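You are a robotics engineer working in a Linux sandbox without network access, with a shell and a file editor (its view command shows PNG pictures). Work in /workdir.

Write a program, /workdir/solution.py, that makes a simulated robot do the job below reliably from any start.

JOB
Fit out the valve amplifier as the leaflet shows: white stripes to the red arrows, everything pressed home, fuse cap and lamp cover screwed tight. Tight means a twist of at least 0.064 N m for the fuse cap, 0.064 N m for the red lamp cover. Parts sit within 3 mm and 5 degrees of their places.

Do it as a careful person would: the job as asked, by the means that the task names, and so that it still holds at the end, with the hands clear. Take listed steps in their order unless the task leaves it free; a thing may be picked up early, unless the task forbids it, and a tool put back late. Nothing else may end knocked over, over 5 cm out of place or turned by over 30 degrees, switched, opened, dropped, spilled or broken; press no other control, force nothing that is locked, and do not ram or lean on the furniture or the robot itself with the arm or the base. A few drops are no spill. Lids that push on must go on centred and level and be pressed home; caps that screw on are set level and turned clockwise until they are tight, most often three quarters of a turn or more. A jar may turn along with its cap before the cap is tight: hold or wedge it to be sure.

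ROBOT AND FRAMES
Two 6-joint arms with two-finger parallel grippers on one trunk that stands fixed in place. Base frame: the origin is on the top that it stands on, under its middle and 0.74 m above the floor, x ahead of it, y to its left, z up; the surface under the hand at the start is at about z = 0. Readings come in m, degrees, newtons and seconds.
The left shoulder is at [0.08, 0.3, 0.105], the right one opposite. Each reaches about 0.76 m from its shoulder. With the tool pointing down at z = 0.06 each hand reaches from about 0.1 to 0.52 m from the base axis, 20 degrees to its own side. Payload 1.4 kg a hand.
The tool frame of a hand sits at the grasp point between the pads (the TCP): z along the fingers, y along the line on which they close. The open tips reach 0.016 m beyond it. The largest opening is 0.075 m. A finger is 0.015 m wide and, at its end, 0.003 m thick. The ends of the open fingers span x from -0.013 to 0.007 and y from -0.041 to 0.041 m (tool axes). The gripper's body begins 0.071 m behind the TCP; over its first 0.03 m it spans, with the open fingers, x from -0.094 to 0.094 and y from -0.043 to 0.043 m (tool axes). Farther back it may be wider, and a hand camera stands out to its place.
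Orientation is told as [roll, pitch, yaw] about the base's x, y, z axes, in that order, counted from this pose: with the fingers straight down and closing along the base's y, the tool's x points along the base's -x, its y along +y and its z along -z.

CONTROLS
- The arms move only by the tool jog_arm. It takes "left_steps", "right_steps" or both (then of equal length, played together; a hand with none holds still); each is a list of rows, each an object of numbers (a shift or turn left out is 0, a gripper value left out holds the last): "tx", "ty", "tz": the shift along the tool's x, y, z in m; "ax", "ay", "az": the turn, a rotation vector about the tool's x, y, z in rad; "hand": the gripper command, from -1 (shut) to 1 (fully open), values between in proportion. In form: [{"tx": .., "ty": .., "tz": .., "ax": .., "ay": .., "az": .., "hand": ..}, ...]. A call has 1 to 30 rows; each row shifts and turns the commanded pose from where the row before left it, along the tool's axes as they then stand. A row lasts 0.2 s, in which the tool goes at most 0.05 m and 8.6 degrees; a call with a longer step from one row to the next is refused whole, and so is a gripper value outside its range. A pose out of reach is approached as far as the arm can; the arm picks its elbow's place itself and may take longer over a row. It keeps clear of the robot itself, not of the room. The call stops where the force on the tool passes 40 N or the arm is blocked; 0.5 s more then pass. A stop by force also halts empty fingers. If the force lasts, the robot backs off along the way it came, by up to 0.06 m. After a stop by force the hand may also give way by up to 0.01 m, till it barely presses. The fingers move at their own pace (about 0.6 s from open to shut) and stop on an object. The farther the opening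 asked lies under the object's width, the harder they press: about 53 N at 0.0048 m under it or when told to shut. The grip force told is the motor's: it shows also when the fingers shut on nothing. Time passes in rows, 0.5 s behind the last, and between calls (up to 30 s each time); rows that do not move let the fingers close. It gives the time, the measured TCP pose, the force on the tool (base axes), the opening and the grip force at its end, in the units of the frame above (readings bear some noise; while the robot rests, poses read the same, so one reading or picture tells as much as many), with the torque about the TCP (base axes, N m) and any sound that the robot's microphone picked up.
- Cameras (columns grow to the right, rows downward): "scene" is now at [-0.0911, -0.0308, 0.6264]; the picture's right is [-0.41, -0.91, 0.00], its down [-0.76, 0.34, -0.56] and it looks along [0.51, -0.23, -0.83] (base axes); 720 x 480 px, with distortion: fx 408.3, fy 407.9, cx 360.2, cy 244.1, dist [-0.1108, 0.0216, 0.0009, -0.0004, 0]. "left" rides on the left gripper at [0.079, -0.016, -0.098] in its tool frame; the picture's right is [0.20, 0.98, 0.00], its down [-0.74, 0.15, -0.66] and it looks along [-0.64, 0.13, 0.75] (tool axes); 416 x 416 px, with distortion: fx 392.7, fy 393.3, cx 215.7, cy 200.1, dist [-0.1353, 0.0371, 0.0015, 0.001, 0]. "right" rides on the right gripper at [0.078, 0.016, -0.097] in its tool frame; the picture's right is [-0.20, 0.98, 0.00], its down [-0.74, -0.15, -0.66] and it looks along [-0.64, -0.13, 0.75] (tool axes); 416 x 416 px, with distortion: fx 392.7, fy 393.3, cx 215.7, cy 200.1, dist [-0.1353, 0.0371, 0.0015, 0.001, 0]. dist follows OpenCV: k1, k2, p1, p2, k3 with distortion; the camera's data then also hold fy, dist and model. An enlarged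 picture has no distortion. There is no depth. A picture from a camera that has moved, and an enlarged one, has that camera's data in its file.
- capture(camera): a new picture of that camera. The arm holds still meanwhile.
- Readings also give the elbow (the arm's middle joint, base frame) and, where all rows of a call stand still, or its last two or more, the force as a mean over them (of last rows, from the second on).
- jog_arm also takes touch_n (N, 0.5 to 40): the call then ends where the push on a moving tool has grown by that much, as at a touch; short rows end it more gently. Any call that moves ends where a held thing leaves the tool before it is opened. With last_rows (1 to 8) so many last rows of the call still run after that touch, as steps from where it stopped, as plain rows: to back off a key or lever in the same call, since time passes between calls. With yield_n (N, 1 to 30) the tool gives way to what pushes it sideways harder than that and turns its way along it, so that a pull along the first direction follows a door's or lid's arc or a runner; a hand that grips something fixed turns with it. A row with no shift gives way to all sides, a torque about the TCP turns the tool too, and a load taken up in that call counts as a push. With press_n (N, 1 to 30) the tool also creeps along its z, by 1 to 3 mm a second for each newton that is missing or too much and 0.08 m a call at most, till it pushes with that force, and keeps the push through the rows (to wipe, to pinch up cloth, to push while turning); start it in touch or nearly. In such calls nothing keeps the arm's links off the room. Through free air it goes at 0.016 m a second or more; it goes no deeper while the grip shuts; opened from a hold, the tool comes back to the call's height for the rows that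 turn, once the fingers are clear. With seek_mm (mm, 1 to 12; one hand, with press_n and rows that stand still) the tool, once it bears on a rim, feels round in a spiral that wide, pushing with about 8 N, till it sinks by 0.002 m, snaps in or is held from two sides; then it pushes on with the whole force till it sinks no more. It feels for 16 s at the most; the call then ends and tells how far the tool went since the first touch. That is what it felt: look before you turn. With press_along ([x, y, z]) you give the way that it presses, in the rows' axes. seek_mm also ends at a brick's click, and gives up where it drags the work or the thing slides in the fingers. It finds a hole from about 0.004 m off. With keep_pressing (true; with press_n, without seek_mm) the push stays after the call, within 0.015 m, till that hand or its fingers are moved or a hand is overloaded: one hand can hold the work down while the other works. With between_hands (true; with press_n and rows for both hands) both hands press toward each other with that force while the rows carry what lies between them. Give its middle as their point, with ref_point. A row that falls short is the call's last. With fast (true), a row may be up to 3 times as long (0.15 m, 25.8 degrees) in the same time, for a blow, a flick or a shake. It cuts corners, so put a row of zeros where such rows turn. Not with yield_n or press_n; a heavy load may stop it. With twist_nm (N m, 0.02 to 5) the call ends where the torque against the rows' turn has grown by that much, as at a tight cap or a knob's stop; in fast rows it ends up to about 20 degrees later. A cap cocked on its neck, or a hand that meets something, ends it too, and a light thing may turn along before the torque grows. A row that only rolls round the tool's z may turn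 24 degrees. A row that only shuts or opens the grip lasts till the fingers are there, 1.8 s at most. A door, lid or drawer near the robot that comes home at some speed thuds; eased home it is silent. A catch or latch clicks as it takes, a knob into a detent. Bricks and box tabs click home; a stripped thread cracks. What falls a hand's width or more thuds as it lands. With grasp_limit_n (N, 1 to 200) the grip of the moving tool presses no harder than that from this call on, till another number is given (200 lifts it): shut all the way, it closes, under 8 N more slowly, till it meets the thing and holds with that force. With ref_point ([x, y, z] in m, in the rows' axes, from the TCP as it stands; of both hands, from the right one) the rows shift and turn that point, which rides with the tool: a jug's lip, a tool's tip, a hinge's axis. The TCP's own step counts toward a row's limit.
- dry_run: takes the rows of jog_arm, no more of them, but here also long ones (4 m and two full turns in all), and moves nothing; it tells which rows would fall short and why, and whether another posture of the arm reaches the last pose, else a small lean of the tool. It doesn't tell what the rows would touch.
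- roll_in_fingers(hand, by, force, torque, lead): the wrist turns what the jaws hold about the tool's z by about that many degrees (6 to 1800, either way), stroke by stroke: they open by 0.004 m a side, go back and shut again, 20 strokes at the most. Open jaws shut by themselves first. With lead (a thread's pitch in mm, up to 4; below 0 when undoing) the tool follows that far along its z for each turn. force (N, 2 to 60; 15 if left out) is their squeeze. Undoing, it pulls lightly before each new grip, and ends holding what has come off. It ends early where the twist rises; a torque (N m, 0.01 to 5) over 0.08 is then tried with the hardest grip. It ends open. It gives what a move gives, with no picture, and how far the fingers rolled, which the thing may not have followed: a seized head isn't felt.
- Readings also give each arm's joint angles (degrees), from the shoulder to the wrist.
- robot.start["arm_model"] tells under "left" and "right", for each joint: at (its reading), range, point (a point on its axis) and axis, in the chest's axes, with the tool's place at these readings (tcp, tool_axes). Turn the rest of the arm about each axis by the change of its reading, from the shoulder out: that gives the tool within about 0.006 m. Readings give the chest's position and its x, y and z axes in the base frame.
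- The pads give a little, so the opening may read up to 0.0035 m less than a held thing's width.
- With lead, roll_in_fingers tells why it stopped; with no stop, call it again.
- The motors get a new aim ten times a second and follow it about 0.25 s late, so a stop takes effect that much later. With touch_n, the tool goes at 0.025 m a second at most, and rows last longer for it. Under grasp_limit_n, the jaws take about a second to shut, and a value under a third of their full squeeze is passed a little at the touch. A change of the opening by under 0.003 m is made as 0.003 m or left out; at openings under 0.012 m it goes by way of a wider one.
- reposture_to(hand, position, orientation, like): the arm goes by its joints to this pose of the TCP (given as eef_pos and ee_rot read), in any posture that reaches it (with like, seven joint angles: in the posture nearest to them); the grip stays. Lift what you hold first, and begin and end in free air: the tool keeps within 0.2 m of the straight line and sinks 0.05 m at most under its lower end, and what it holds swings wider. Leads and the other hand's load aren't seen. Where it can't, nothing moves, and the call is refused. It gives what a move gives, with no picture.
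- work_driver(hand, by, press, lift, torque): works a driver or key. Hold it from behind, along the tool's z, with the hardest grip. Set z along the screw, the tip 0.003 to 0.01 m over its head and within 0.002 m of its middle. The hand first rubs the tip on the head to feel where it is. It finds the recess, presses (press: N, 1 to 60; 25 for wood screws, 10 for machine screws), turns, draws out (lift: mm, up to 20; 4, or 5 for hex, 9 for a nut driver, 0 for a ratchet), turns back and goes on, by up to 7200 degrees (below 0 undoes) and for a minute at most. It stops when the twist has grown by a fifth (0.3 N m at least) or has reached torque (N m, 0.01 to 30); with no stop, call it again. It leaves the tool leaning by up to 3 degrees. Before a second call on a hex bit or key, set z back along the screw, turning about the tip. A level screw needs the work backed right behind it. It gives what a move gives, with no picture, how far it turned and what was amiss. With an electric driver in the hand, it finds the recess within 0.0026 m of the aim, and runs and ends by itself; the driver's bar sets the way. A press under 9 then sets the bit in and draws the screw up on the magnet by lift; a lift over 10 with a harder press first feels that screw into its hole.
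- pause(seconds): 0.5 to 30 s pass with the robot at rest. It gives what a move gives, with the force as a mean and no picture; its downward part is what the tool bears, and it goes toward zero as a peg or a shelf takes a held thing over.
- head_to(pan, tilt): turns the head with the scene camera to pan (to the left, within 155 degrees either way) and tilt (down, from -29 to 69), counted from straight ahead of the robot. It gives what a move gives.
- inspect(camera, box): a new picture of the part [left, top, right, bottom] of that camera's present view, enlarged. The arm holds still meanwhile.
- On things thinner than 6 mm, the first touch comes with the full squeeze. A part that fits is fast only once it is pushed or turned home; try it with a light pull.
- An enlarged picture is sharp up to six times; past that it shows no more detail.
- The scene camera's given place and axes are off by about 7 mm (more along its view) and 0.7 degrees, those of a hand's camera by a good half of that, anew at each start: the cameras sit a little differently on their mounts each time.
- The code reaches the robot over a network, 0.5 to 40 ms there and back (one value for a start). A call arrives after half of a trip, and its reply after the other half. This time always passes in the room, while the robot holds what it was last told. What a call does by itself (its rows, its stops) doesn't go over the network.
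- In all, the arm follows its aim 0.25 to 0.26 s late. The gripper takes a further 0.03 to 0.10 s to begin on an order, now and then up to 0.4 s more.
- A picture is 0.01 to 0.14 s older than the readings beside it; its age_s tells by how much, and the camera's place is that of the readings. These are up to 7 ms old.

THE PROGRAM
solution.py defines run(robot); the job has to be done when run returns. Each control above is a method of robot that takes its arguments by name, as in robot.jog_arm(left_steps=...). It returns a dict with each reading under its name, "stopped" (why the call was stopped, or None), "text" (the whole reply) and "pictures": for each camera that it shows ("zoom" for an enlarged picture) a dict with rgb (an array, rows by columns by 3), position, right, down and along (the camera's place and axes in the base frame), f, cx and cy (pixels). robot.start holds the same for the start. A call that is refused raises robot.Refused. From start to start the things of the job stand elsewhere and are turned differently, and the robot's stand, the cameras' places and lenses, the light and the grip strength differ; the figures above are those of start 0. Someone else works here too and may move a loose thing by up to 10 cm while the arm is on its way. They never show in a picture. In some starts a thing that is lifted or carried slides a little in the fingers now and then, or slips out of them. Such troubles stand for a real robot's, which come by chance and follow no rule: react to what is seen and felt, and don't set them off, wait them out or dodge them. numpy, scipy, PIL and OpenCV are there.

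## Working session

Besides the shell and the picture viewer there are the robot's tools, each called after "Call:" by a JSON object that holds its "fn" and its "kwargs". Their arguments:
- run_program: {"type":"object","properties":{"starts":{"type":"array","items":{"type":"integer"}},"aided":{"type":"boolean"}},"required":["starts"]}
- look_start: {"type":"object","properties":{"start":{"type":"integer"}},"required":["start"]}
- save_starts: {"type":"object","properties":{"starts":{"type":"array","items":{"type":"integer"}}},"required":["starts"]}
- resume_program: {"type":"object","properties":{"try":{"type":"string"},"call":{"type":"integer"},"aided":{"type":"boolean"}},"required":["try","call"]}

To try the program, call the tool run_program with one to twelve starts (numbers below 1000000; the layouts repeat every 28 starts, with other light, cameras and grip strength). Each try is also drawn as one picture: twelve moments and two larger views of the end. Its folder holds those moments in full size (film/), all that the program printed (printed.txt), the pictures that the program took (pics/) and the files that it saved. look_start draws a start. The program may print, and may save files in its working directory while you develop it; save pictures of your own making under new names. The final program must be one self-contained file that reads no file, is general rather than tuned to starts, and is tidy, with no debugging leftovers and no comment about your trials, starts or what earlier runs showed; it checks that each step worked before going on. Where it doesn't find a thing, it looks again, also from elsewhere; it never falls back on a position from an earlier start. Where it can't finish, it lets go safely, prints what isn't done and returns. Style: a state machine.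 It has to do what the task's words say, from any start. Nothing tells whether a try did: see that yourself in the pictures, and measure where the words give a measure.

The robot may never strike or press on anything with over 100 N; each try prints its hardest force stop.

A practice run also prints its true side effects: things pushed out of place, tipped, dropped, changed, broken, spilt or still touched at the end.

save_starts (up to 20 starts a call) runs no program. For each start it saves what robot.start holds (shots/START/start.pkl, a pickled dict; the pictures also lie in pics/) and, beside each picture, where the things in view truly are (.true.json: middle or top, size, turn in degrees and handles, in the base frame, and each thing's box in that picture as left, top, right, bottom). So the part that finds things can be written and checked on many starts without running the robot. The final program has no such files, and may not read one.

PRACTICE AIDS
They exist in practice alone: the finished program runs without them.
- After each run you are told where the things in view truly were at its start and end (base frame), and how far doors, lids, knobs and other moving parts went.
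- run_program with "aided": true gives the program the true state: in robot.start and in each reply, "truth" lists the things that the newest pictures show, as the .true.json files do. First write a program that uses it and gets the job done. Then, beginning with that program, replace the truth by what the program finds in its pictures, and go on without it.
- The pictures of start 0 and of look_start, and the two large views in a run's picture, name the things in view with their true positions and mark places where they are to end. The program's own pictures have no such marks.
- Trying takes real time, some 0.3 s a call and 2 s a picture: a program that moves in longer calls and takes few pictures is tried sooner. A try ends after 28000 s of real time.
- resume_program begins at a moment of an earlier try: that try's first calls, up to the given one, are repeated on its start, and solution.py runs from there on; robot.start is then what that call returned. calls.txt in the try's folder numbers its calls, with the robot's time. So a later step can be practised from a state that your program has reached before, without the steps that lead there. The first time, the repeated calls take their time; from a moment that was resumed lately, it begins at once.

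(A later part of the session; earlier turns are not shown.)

View /tmp/a.png

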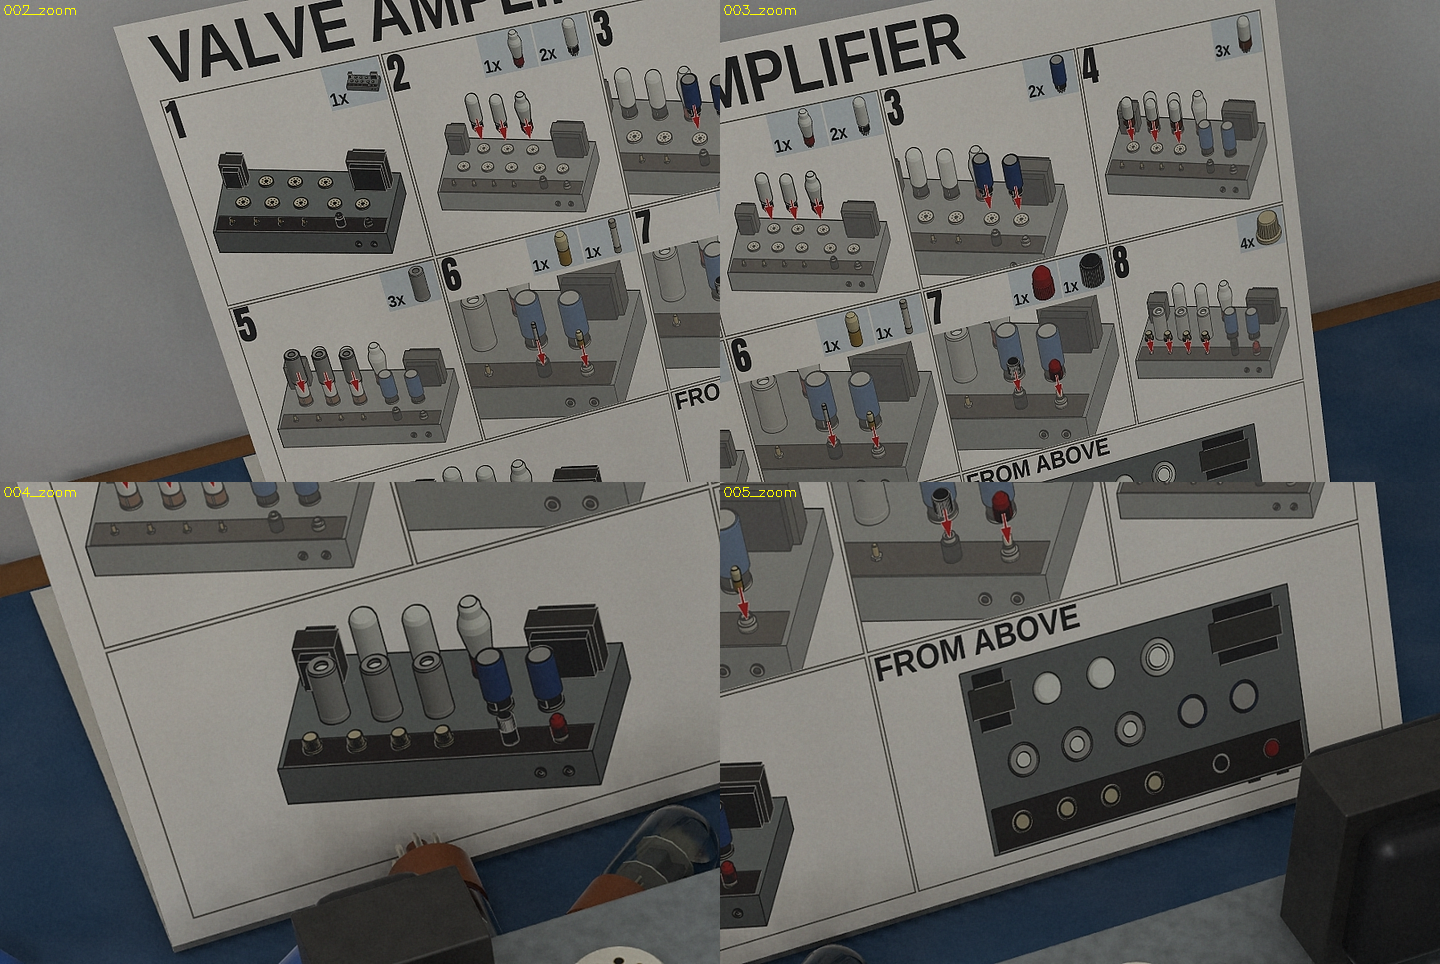

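View /tmp/b.png

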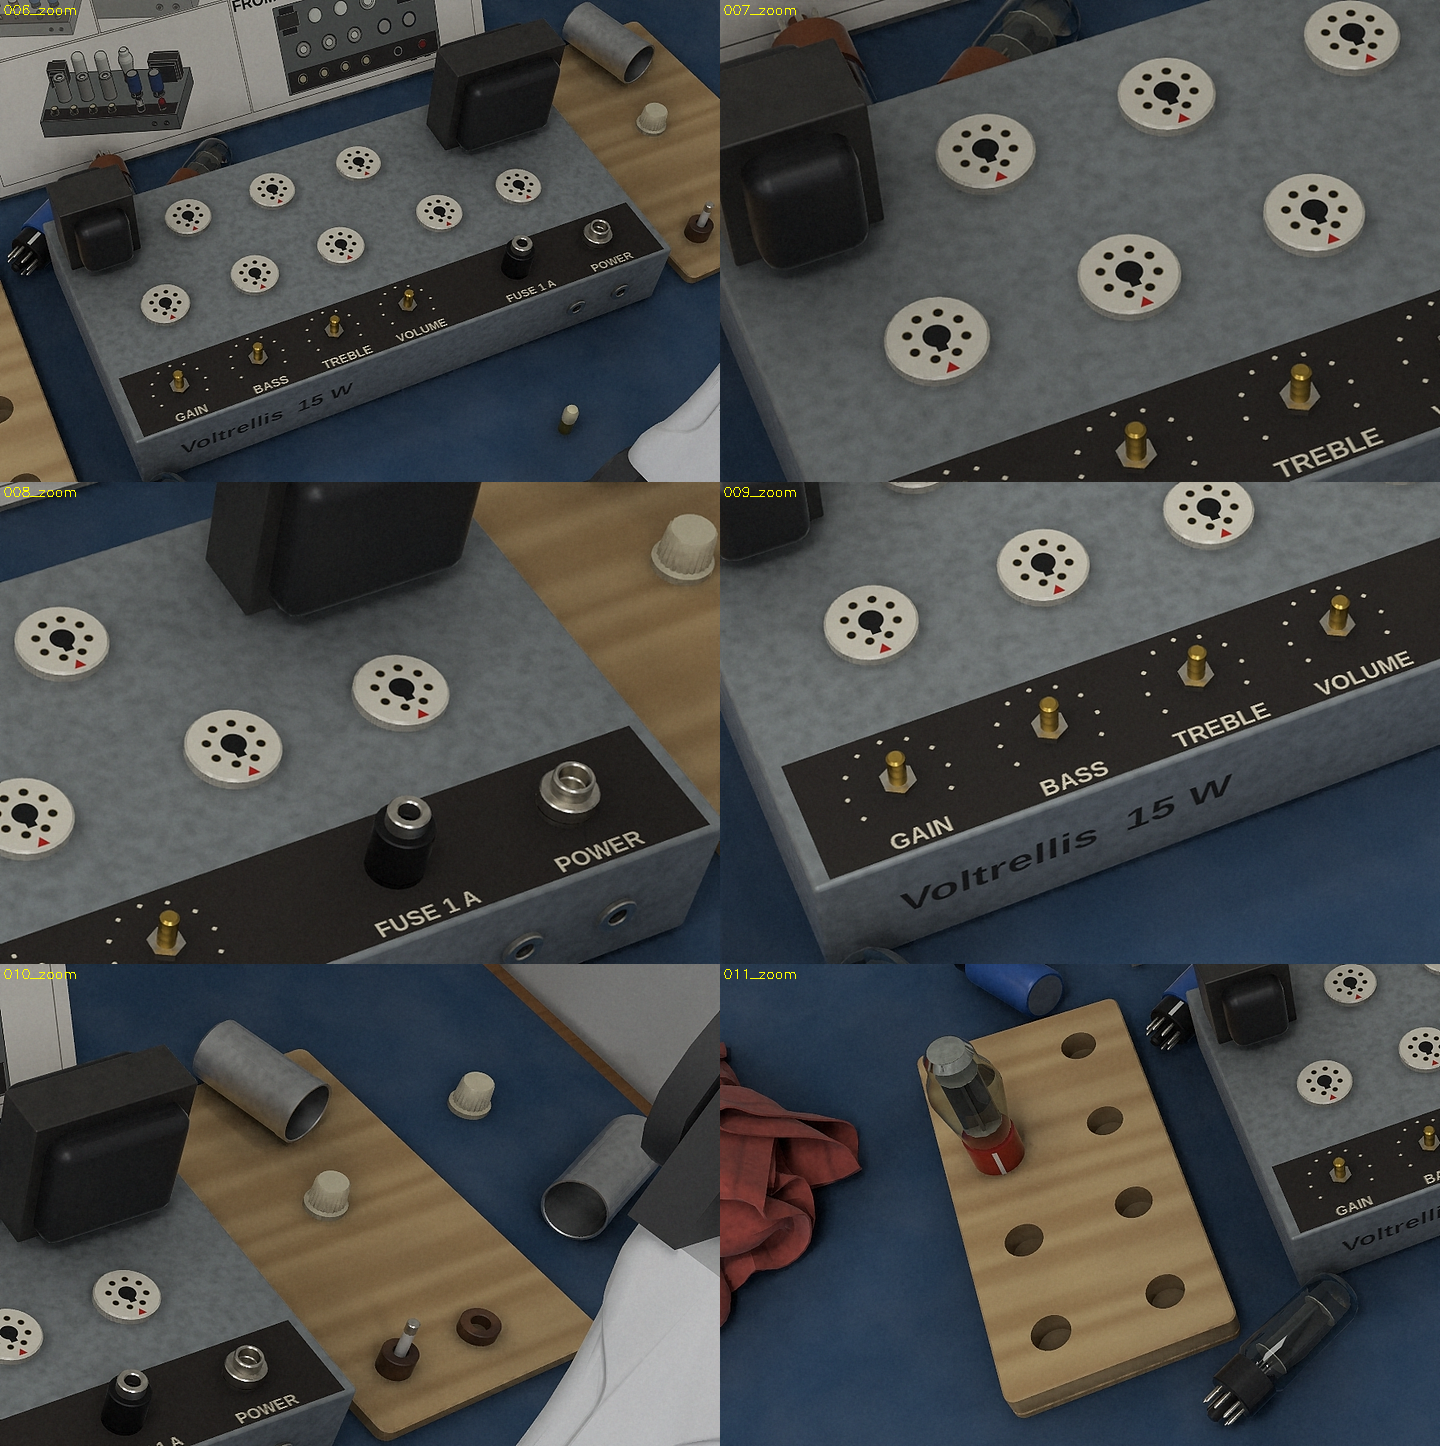

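View /tmp/m1.png

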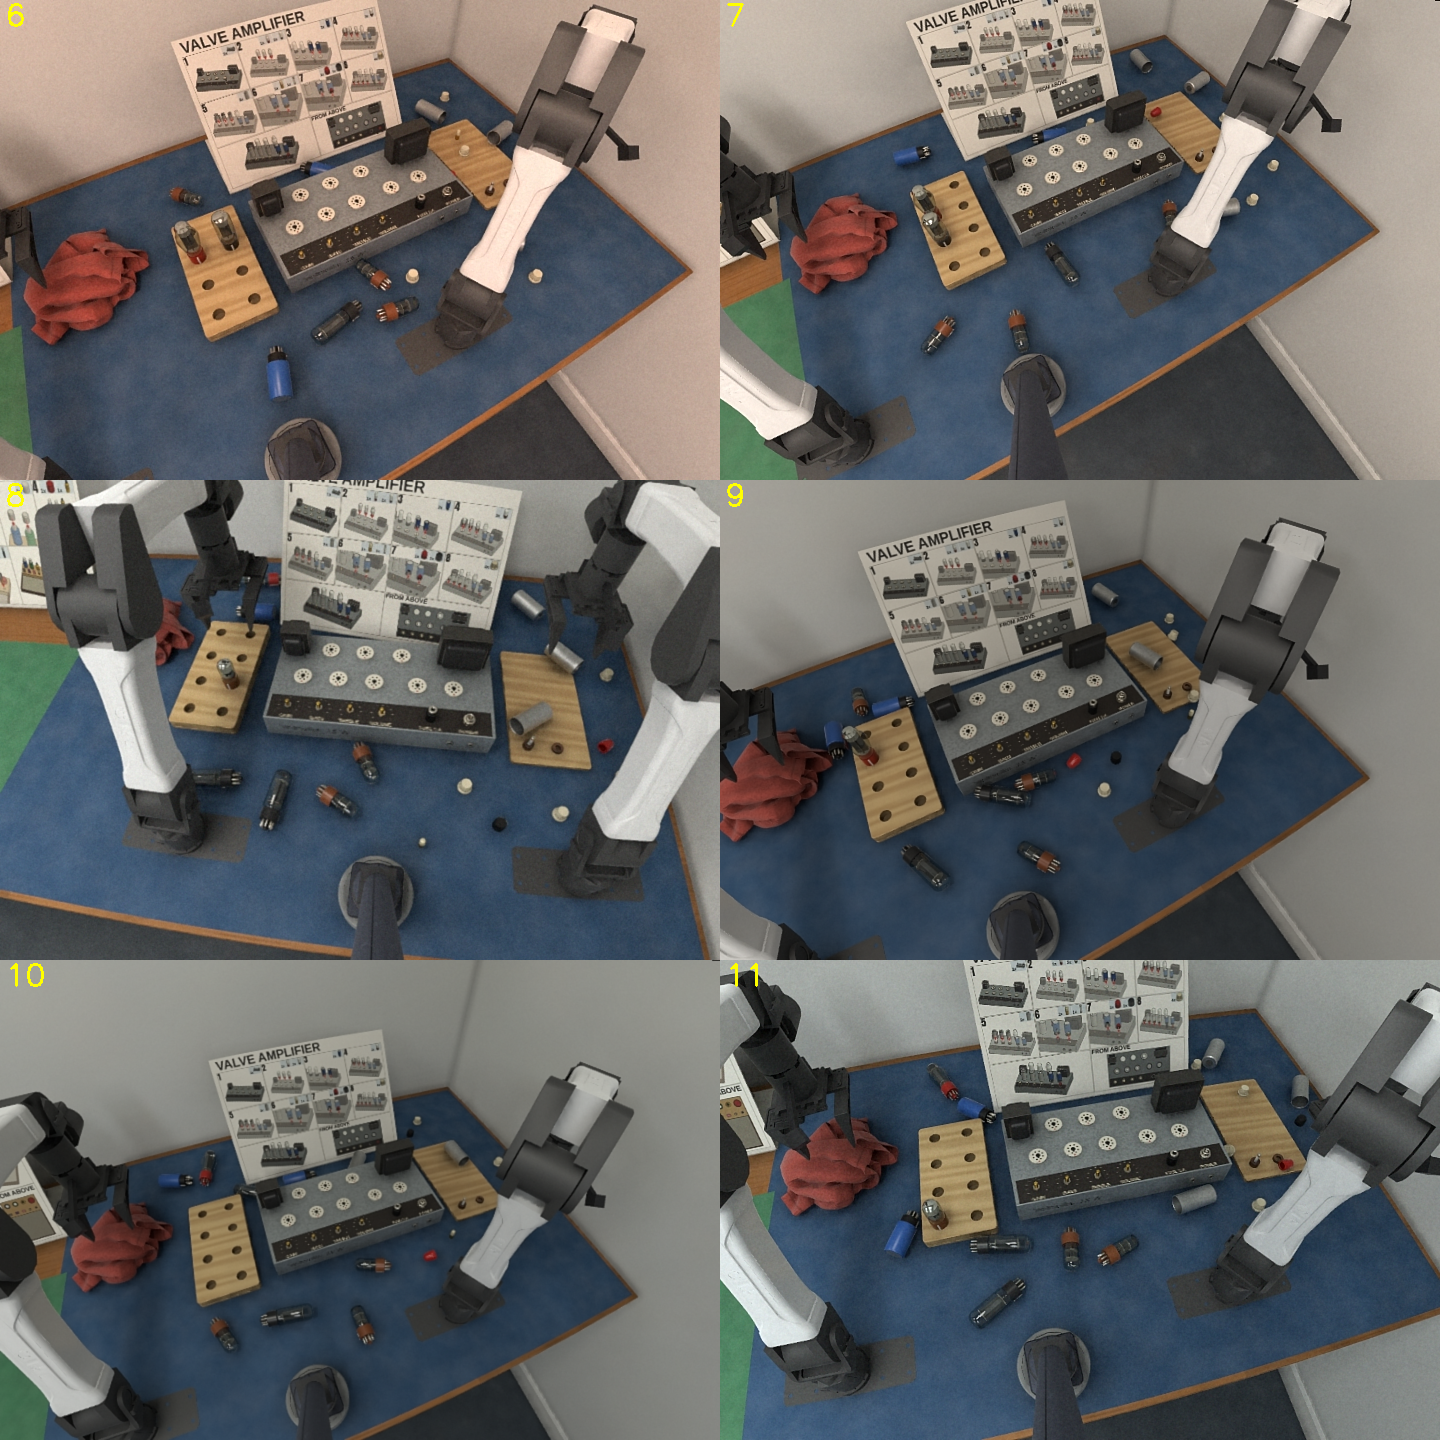

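```bash
cd /workdir; cat > /tmp/t.py <<'E'
import json, collections, pickle
import numpy as np
by=collections.defaultdict(list)
for i in range(28):
    t=json.load(open(f'shots/{i}/pics/000_scene.true.json'))['things']
    s=pickle.load(open(f'shots/{i}/start.pkl','rb'))
    print(i,len(t),s['left_eef_pos'],s['right_eef_pos'],s['head pan, tilt'],np.round(s['pictures']['scene']['position'],3),s['pictures']['scene']['f'],s['pictures']['left']['f'], s['arm_model']['left']['point'][0])
    for o in t: by[o['name']].append((i,o))
for n,l in by.items():
    print(n,len(l),l[0][1]['size'],collections.Counter((round(o['tilt']/10)*10,round(o['centre'][2],3)) for i,o in l))
    c=np.array([o['centre'] for i,o in l]); print('   ',c.min(0),c.max(0))
E
python3 /tmp/t.py
```

```text
0 16 [0.3968, 0.2972, 0.1132] [0.0837, -0.6429, 0.1179] [-24.0, 56.2] [-0.091 -0.031  0.626] 408.3 392.7 [0.06, 0.3, -0.0409]
1 16 [0.3985, 0.2966, 0.1134] [0.187, -0.6277, 0.1189] [-24.5, 61.4] [-0.097 -0.029  0.62 ] 329.5 392.7 [0.06, 0.3, -0.0409]
2 16 [0.3985, 0.2967, 0.1242] [0.3979, -0.2963, 0.1211] [12.3, 64.3] [-0.096  0.014  0.616] 340.1 392.7 [0.06, 0.3, -0.0409]
3 16 [0.3968, 0.2967, 0.1103] [0.19, -0.6298, 0.1217] [-35.8, 60.5] [-0.103 -0.041  0.621] 370.4 392.7 [0.06, 0.3, -0.0409]
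4 16 [0.3955, 0.2963, 0.1193] [0.3068, -0.2969, 0.1251] [-10.9, 52.4] [-0.082 -0.015  0.632] 389.4 392.7 [0.06, 0.3, -0.0409]
5 16 [0.3988, 0.2964, 0.1152] [0.1603, -0.5422, 0.1214] [-28.6, 67.2] [-0.106 -0.029  0.613] 337.9 392.7 [0.06, 0.3, -0.0409]
6 16 [0.3939, 0.2963, 0.1132] [0.1873, -0.6269, 0.1181] [-28.5, 55.0] [-0.093 -0.037  0.628] 409.3 392.7 [0.06, 0.3, -0.0409]
7 16 [0.399, 0.2968, 0.1178] [0.1874, -0.6297, 0.1245] [-28.6, 61.4] [-0.1   -0.033  0.62 ] 361.8 392.7 [0.06, 0.3, -0.0409]
8 16 [0.3973, 0.2964, 0.1159] [0.3973, -0.2965, 0.1227] [6.5, 58.4] [-0.088  0.008  0.624] 410.7 392.7 [0.06, 0.3, -0.0409]
9 16 [0.3932, 0.2968, 0.1185] [0.1586, -0.5364, 0.1248] [-27.6, 54.8] [-0.092 -0.036  0.628] 387.9 392.7 [0.06, 0.3, -0.0409]
10 16 [0.3977, 0.2964, 0.1176] [0.1603, -0.5378, 0.1236] [-21.4, 52.1] [-0.086 -0.029  0.632] 331.3 392.7 [0.06, 0.3, -0.0409]
11 16 [0.3974, 0.2962, 0.1156] [0.1584, -0.5363, 0.1226] [-13.3, 60.2] [-0.091 -0.016  0.621] 410.9 392.7 [0.06, 0.3, -0.0409]
12 16 [0.399, 0.2958, 0.1118] [0.3077, -0.2964, 0.1251] [-17.2, 54.9] [-0.087 -0.023  0.628] 405.7 392.7 [0.06, 0.3, -0.0409]
13 16 [0.399, 0.2966, 0.1111] [0.1602, -0.5357, 0.1231] [-19.3, 58.9] [-0.092 -0.024  0.623] 381.5 392.7 [0.06, 0.3, -0.0409]
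14 16 [0.3984, 0.2962, 0.1178] [0.1604, -0.5368, 0.1236] [-17.5, 54.3] [-0.086 -0.023  0.629] 363.8 392.7 [0.06, 0.3, -0.0409]
15 16 [0.3997, 0.2961, 0.1071] [0.1612, -0.5374, 0.1233] [-19.6, 64.6] [-0.099 -0.022  0.616] 323.6 392.7 [0.06, 0.3, -0.0409]
16 16 [0.3977, 0.2965, 0.1172] [0.0852, -0.6425, 0.1236] [-25.4, 61.2] [-0.098 -0.03   0.62 ] 328.3 392.7 [0.06, 0.3, -0.0409]
17 16 [0.3971, 0.2961, 0.1157] [0.1616, -0.5391, 0.1216] [-22.3, 55.6] [-0.09  -0.029  0.627] 344.3 392.7 [0.06, 0.3, -0.0409]
18 16 [0.3979, 0.2971, 0.1119] [0.1873, -0.6265, 0.1175] [-23.9, 59.2] [-0.094 -0.029  0.622] 327.9 392.7 [0.06, 0.3, -0.0409]
19 16 [0.3923, 0.2963, 0.1142] [0.3985, -0.2964, 0.1188] [2.5, 51.1] [-0.079  0.004  0.633] 323.3 392.7 [0.06, 0.3, -0.0409]
20 16 [0.3984, 0.2966, 0.1182] [0.1587, -0.5372, 0.1255] [-13.3, 63.9] [-0.096 -0.015  0.617] 352.9 392.7 [0.06, 0.3, -0.0409]
21 16 [0.3973, 0.2961, 0.118] [0.16, -0.5348, 0.124] [-19.2, 56.3] [-0.089 -0.025  0.626] 388.0 392.7 [0.06, 0.3, -0.0409]
22 16 [0.399, 0.2966, 0.1125] [0.1865, -0.6282, 0.1214] [-22.3, 61.6] [-0.096 -0.026  0.62 ] 403.1 392.7 [0.06, 0.3, -0.0409]
23 16 [0.3975, 0.2968, 0.1203] [0.3061, -0.2967, 0.1269] [-13.4, 62.0] [-0.094 -0.016  0.619] 343.8 392.7 [0.06, 0.3, -0.0409]
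24 16 [0.3987, 0.2962, 0.1243] [0.3061, -0.2967, 0.127] [-8.1, 59.2] [-0.089 -0.01   0.622] 389.9 392.7 [0.06, 0.3, -0.0409]
25 16 [0.3986, 0.2956, 0.118] [0.1587, -0.5363, 0.1281] [-28.1, 56.8] [-0.094 -0.035  0.626] 384.7 392.7 [0.06, 0.3, -0.0409]
26 16 [0.3967, 0.2963, 0.1175] [0.3885, -0.2201, 0.124] [-26.1, 54.6] [-0.091 -0.034  0.628] 337.9 392.7 [0.06, 0.3, -0.0409]
27 16 [0.396, 0.2966, 0.1132] [0.1874, -0.6276, 0.1181] [-19.5, 52.8] [-0.085 -0.026  0.631] 363.9 392.7 [0.06, 0.3, -0.0409]
white fuse 22 [0.006, 0.006, 0.032] Counter({(0, 0.024): 22})
    [ 0.231 -0.547  0.024] [ 0.283 -0.188  0.024]
pilot bulb 22 [0.009, 0.009, 0.026] Counter({(0, 0.013): 15, (0, 0.021): 7})
    [ 0.083 -0.69   0.013] [ 0.585 -0.062  0.021]
tall valve 56 [0.032, 0.032, 0.1] Counter({(90, 0.015): 44, (0, 0.058): 8, (90, 0.016): 2, (90, 0.018): 1, (90, 0.017): 1})
    [ 0.045 -0.217  0.015] [0.61  0.404 0.058]
rectifier valve 28 [0.039, 0.039, 0.112] Counter({(80, 0.017): 17, (0, 0.063): 8, (80, 0.018): 2, (90, 0.017): 1})
    [ 0.099 -0.116  0.017] [0.632 0.466 0.063]
blue capacitor 55 [0.034, 0.034, 0.082] Counter({(90, 0.017): 47, (90, 0.016): 5, (0, 0.049): 3})
    [ 0.025 -0.263  0.016] [0.595 0.411 0.049]
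short valve 84 [0.029, 0.029, 0.076] Counter({(90, 0.014): 75, (0, 0.046): 8, (0, 0.038): 1})
    [ 0.055 -0.384  0.014] [0.663 0.398 0.046]
valve shield 84 [0.035, 0.035, 0.07] Counter({(90, 0.018): 61, (90, 0.026): 12, (90, 0.025): 6, (90, 0.017): 1, (100, 0.021): 1, (80, 0.022): 1, (100, 0.022): 1, (100, 0.026): 1})
    [ 0.049 -0.755  0.017] [ 0.634 -0.112  0.026]
fuse cap 23 [0.02, 0.02, 0.018] Counter({(0, 0.009): 15, (0, 0.017): 8})
    [ 0.059 -0.724  0.009] [ 0.609 -0.181  0.017]
cream knob 51 [0.023, 0.023, 0.017] Counter({(0, 0.009): 41, (0, 0.017): 9, (100, 0.01): 1})
    [ 0.071 -0.702  0.009] [ 0.602 -0.123  0.017]
red lamp cover 23 [0.02, 0.02, 0.025] Counter({(100, 0.009): 13, (100, 0.017): 5, (90, 0.016): 3, (70, 0.013): 1, (90, 0.008): 1})
    [ 0.102 -0.654  0.008] [ 0.648 -0.068  0.017]
```

```bash
cd /workdir; cat > /tmp/k.py <<'E'
import pickle, numpy as np
from scipy.spatial.transform import Rotation as Rot
np.set_printoptions(precision=4,suppress=True,linewidth=160)
for i in (0,2,26):
  s=pickle.load(open(f'shots/{i}/start.pkl','rb'))
  for side in ('left','right'):
    m=s['arm_model'][side]
    idx=[0,1,3,4,5,6]
    P=np.array(m['point'])[idx]; A=np.array(m['axis'])[idx]; at=np.array(m['at'])[idx]
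    q=np.array([0,0,90,90,90,0.])
    T=np.eye(4)
    print(i,side)
    for k in range(6):
        print('  ',T[:3,:3]@P[k]+T[:3,3],T[:3,:3]@A[k])
        R=Rot.from_rotvec(A[k]/np.linalg.norm(A[k])*np.radians(q[k]-at[k])).as_matrix()
        E=np.eye(4);E[:3,:3]=R;E[:3,3]=P[k]-R@P[k]
        T=T@E
    print('  tcp',T[:3,:3]@m['tcp']+T[:3,3],(T[:3,:3]@np.array(m['tool_axes']).T).ravel())
E
python3 /tmp/k.py
cat > solution.py <<'E'
import numpy as np, time, os
def run(robot):
    t0=time.time(); print(t0, os.getcwd(), os.cpu_count())
    for k in range(3):
        r=robot.capture(camera='scene'); print('cap',time.time()-t0)
    for k in range(3):
        r=robot.capture(camera='left'); print('capl',time.time()-t0)
    print(r['text'], list(r.keys()))
    for k in range(3):
        r=robot.inspect(camera='left',box=[100,100,200,200]); print('insl',time.time()-t0)
    print(r['text'], list(r.keys()),r['pictures']['zoom']['rgb'].shape)
    for k in range(3):
        r=robot.jog_arm(left_steps=[{'tz':-0.001*(-1)**k}]*20); print('jog',time.time()-t0)
    print(r['text'], list(r.keys()), list(r['pictures']))
    r=robot.head_to(pan=20,tilt=45); print('head',time.time()-t0)
    print(r['text'], list(r.keys()), list(r['pictures']))
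    r=robot.pause(seconds=10); print('pause',time.time()-t0)
    r=robot.dry_run(left_steps=[{'tz':-0.1},{'tz':-0.1}]); print(r, time.time()-t0)
    print(time.time())
E
```

```text
0 left
   [ 0.06    0.3    -0.0409] [ 0.  0. -1.]
   [0.08 0.3  0.  ] [-0.  1.  0.]
   [0.08  0.3   0.264] [-0.  1.  0.]
   [0.3249 0.3    0.3241] [-0.  1.  0.]
   [0.3645 0.3    0.25  ] [1. 0. 0.]
   [0.325  0.3    0.2147] [-0. -0.  1.]
  tcp [0.281  0.3001 0.0837] [-1.      0.      0.     -0.      1.      0.      0.0001  0.0001 -1.    ]
0 right
   [ 0.06   -0.3    -0.0409] [0. 0. 1.]
   [ 0.08 -0.3   0.  ] [0. 1. 0.]
   [ 0.08   -0.2999  0.2641] [ 0.  1. -0.]
   [ 0.325 -0.3    0.324] [0. 1. 0.]
   [ 0.3645 -0.3     0.2501] [-1.  0.  0.]
   [ 0.325  -0.2999  0.2147] [-0.  0. -1.]
  tcp [ 0.2809 -0.3     0.0837] [-1. -0. -0. -0.  1.  0.  0. -0. -1.]
2 left
   [ 0.06    0.3    -0.0409] [ 0.  0. -1.]
   [0.08   0.2999 0.    ] [0. 1. 0.]
   [0.08   0.2999 0.2641] [0. 1. 0.]
   [0.325 0.3   0.324] [0. 1. 0.]
   [0.3645 0.3    0.25  ] [ 1.     -0.     -0.0001]
   [0.325  0.3    0.2147] [ 0.0001 -0.0001  1.    ]
  tcp [0.281  0.3    0.0837] [-1.      0.     -0.0001 -0.      1.      0.0001  0.0001  0.0001 -1.    ]
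2 right
   [ 0.06   -0.3    -0.0409] [0. 0. 1.]
   [ 0.08   -0.2999  0.    ] [0.0001 1.     0.    ]
   [ 0.08  -0.3    0.264] [0.0001 1.     0.    ]
   [ 0.325 -0.3    0.324] [ 0.0001  1.     -0.    ]
   [ 0.3644 -0.3     0.2501] [-1.      0.0001  0.    ]
   [ 0.325  -0.3     0.2148] [ 0.  0. -1.]
  tcp [ 0.2809 -0.3     0.0838] [-1.      0.0001  0.      0.0001  1.      0.     -0.     -0.     -1.    ]
26 left
   [ 0.06    0.3    -0.0409] [ 0.  0. -1.]
   [ 0.08    0.2999 -0.    ] [-0.0001  1.      0.    ]
   [0.08  0.3   0.264] [-0.0001  1.     -0.    ]
   [0.325 0.3   0.324] [-0.0001  1.     -0.    ]
   [0.3645 0.3    0.25  ] [ 1.      0.0001 -0.0002]
   [0.325  0.3    0.2147] [0.0001 0.     1.    ]
  tcp [0.2809 0.3    0.0837] [-1.      0.0001 -0.0001  0.      1.     -0.      0.0001  0.     -1.    ]
26 right
   [ 0.06   -0.3    -0.0409] [0. 0. 1.]
   [ 0.08 -0.3   0.  ] [0.0001 1.     0.    ]
   [ 0.08   -0.2999  0.264 ] [ 0.0001  1.     -0.    ]
   [ 0.325  -0.2999  0.3241] [ 0.0001  1.     -0.    ]
   [ 0.3645 -0.3     0.2501] [-1.      0.     -0.0001]
   [ 0.325  -0.3     0.2148] [ 0.0001  0.0001 -1.    ]
  tcp [ 0.2809 -0.3     0.0838] [-1.      0.0001  0.0001  0.      1.      0.0001 -0.0001  0.0001 -1.    ]
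```

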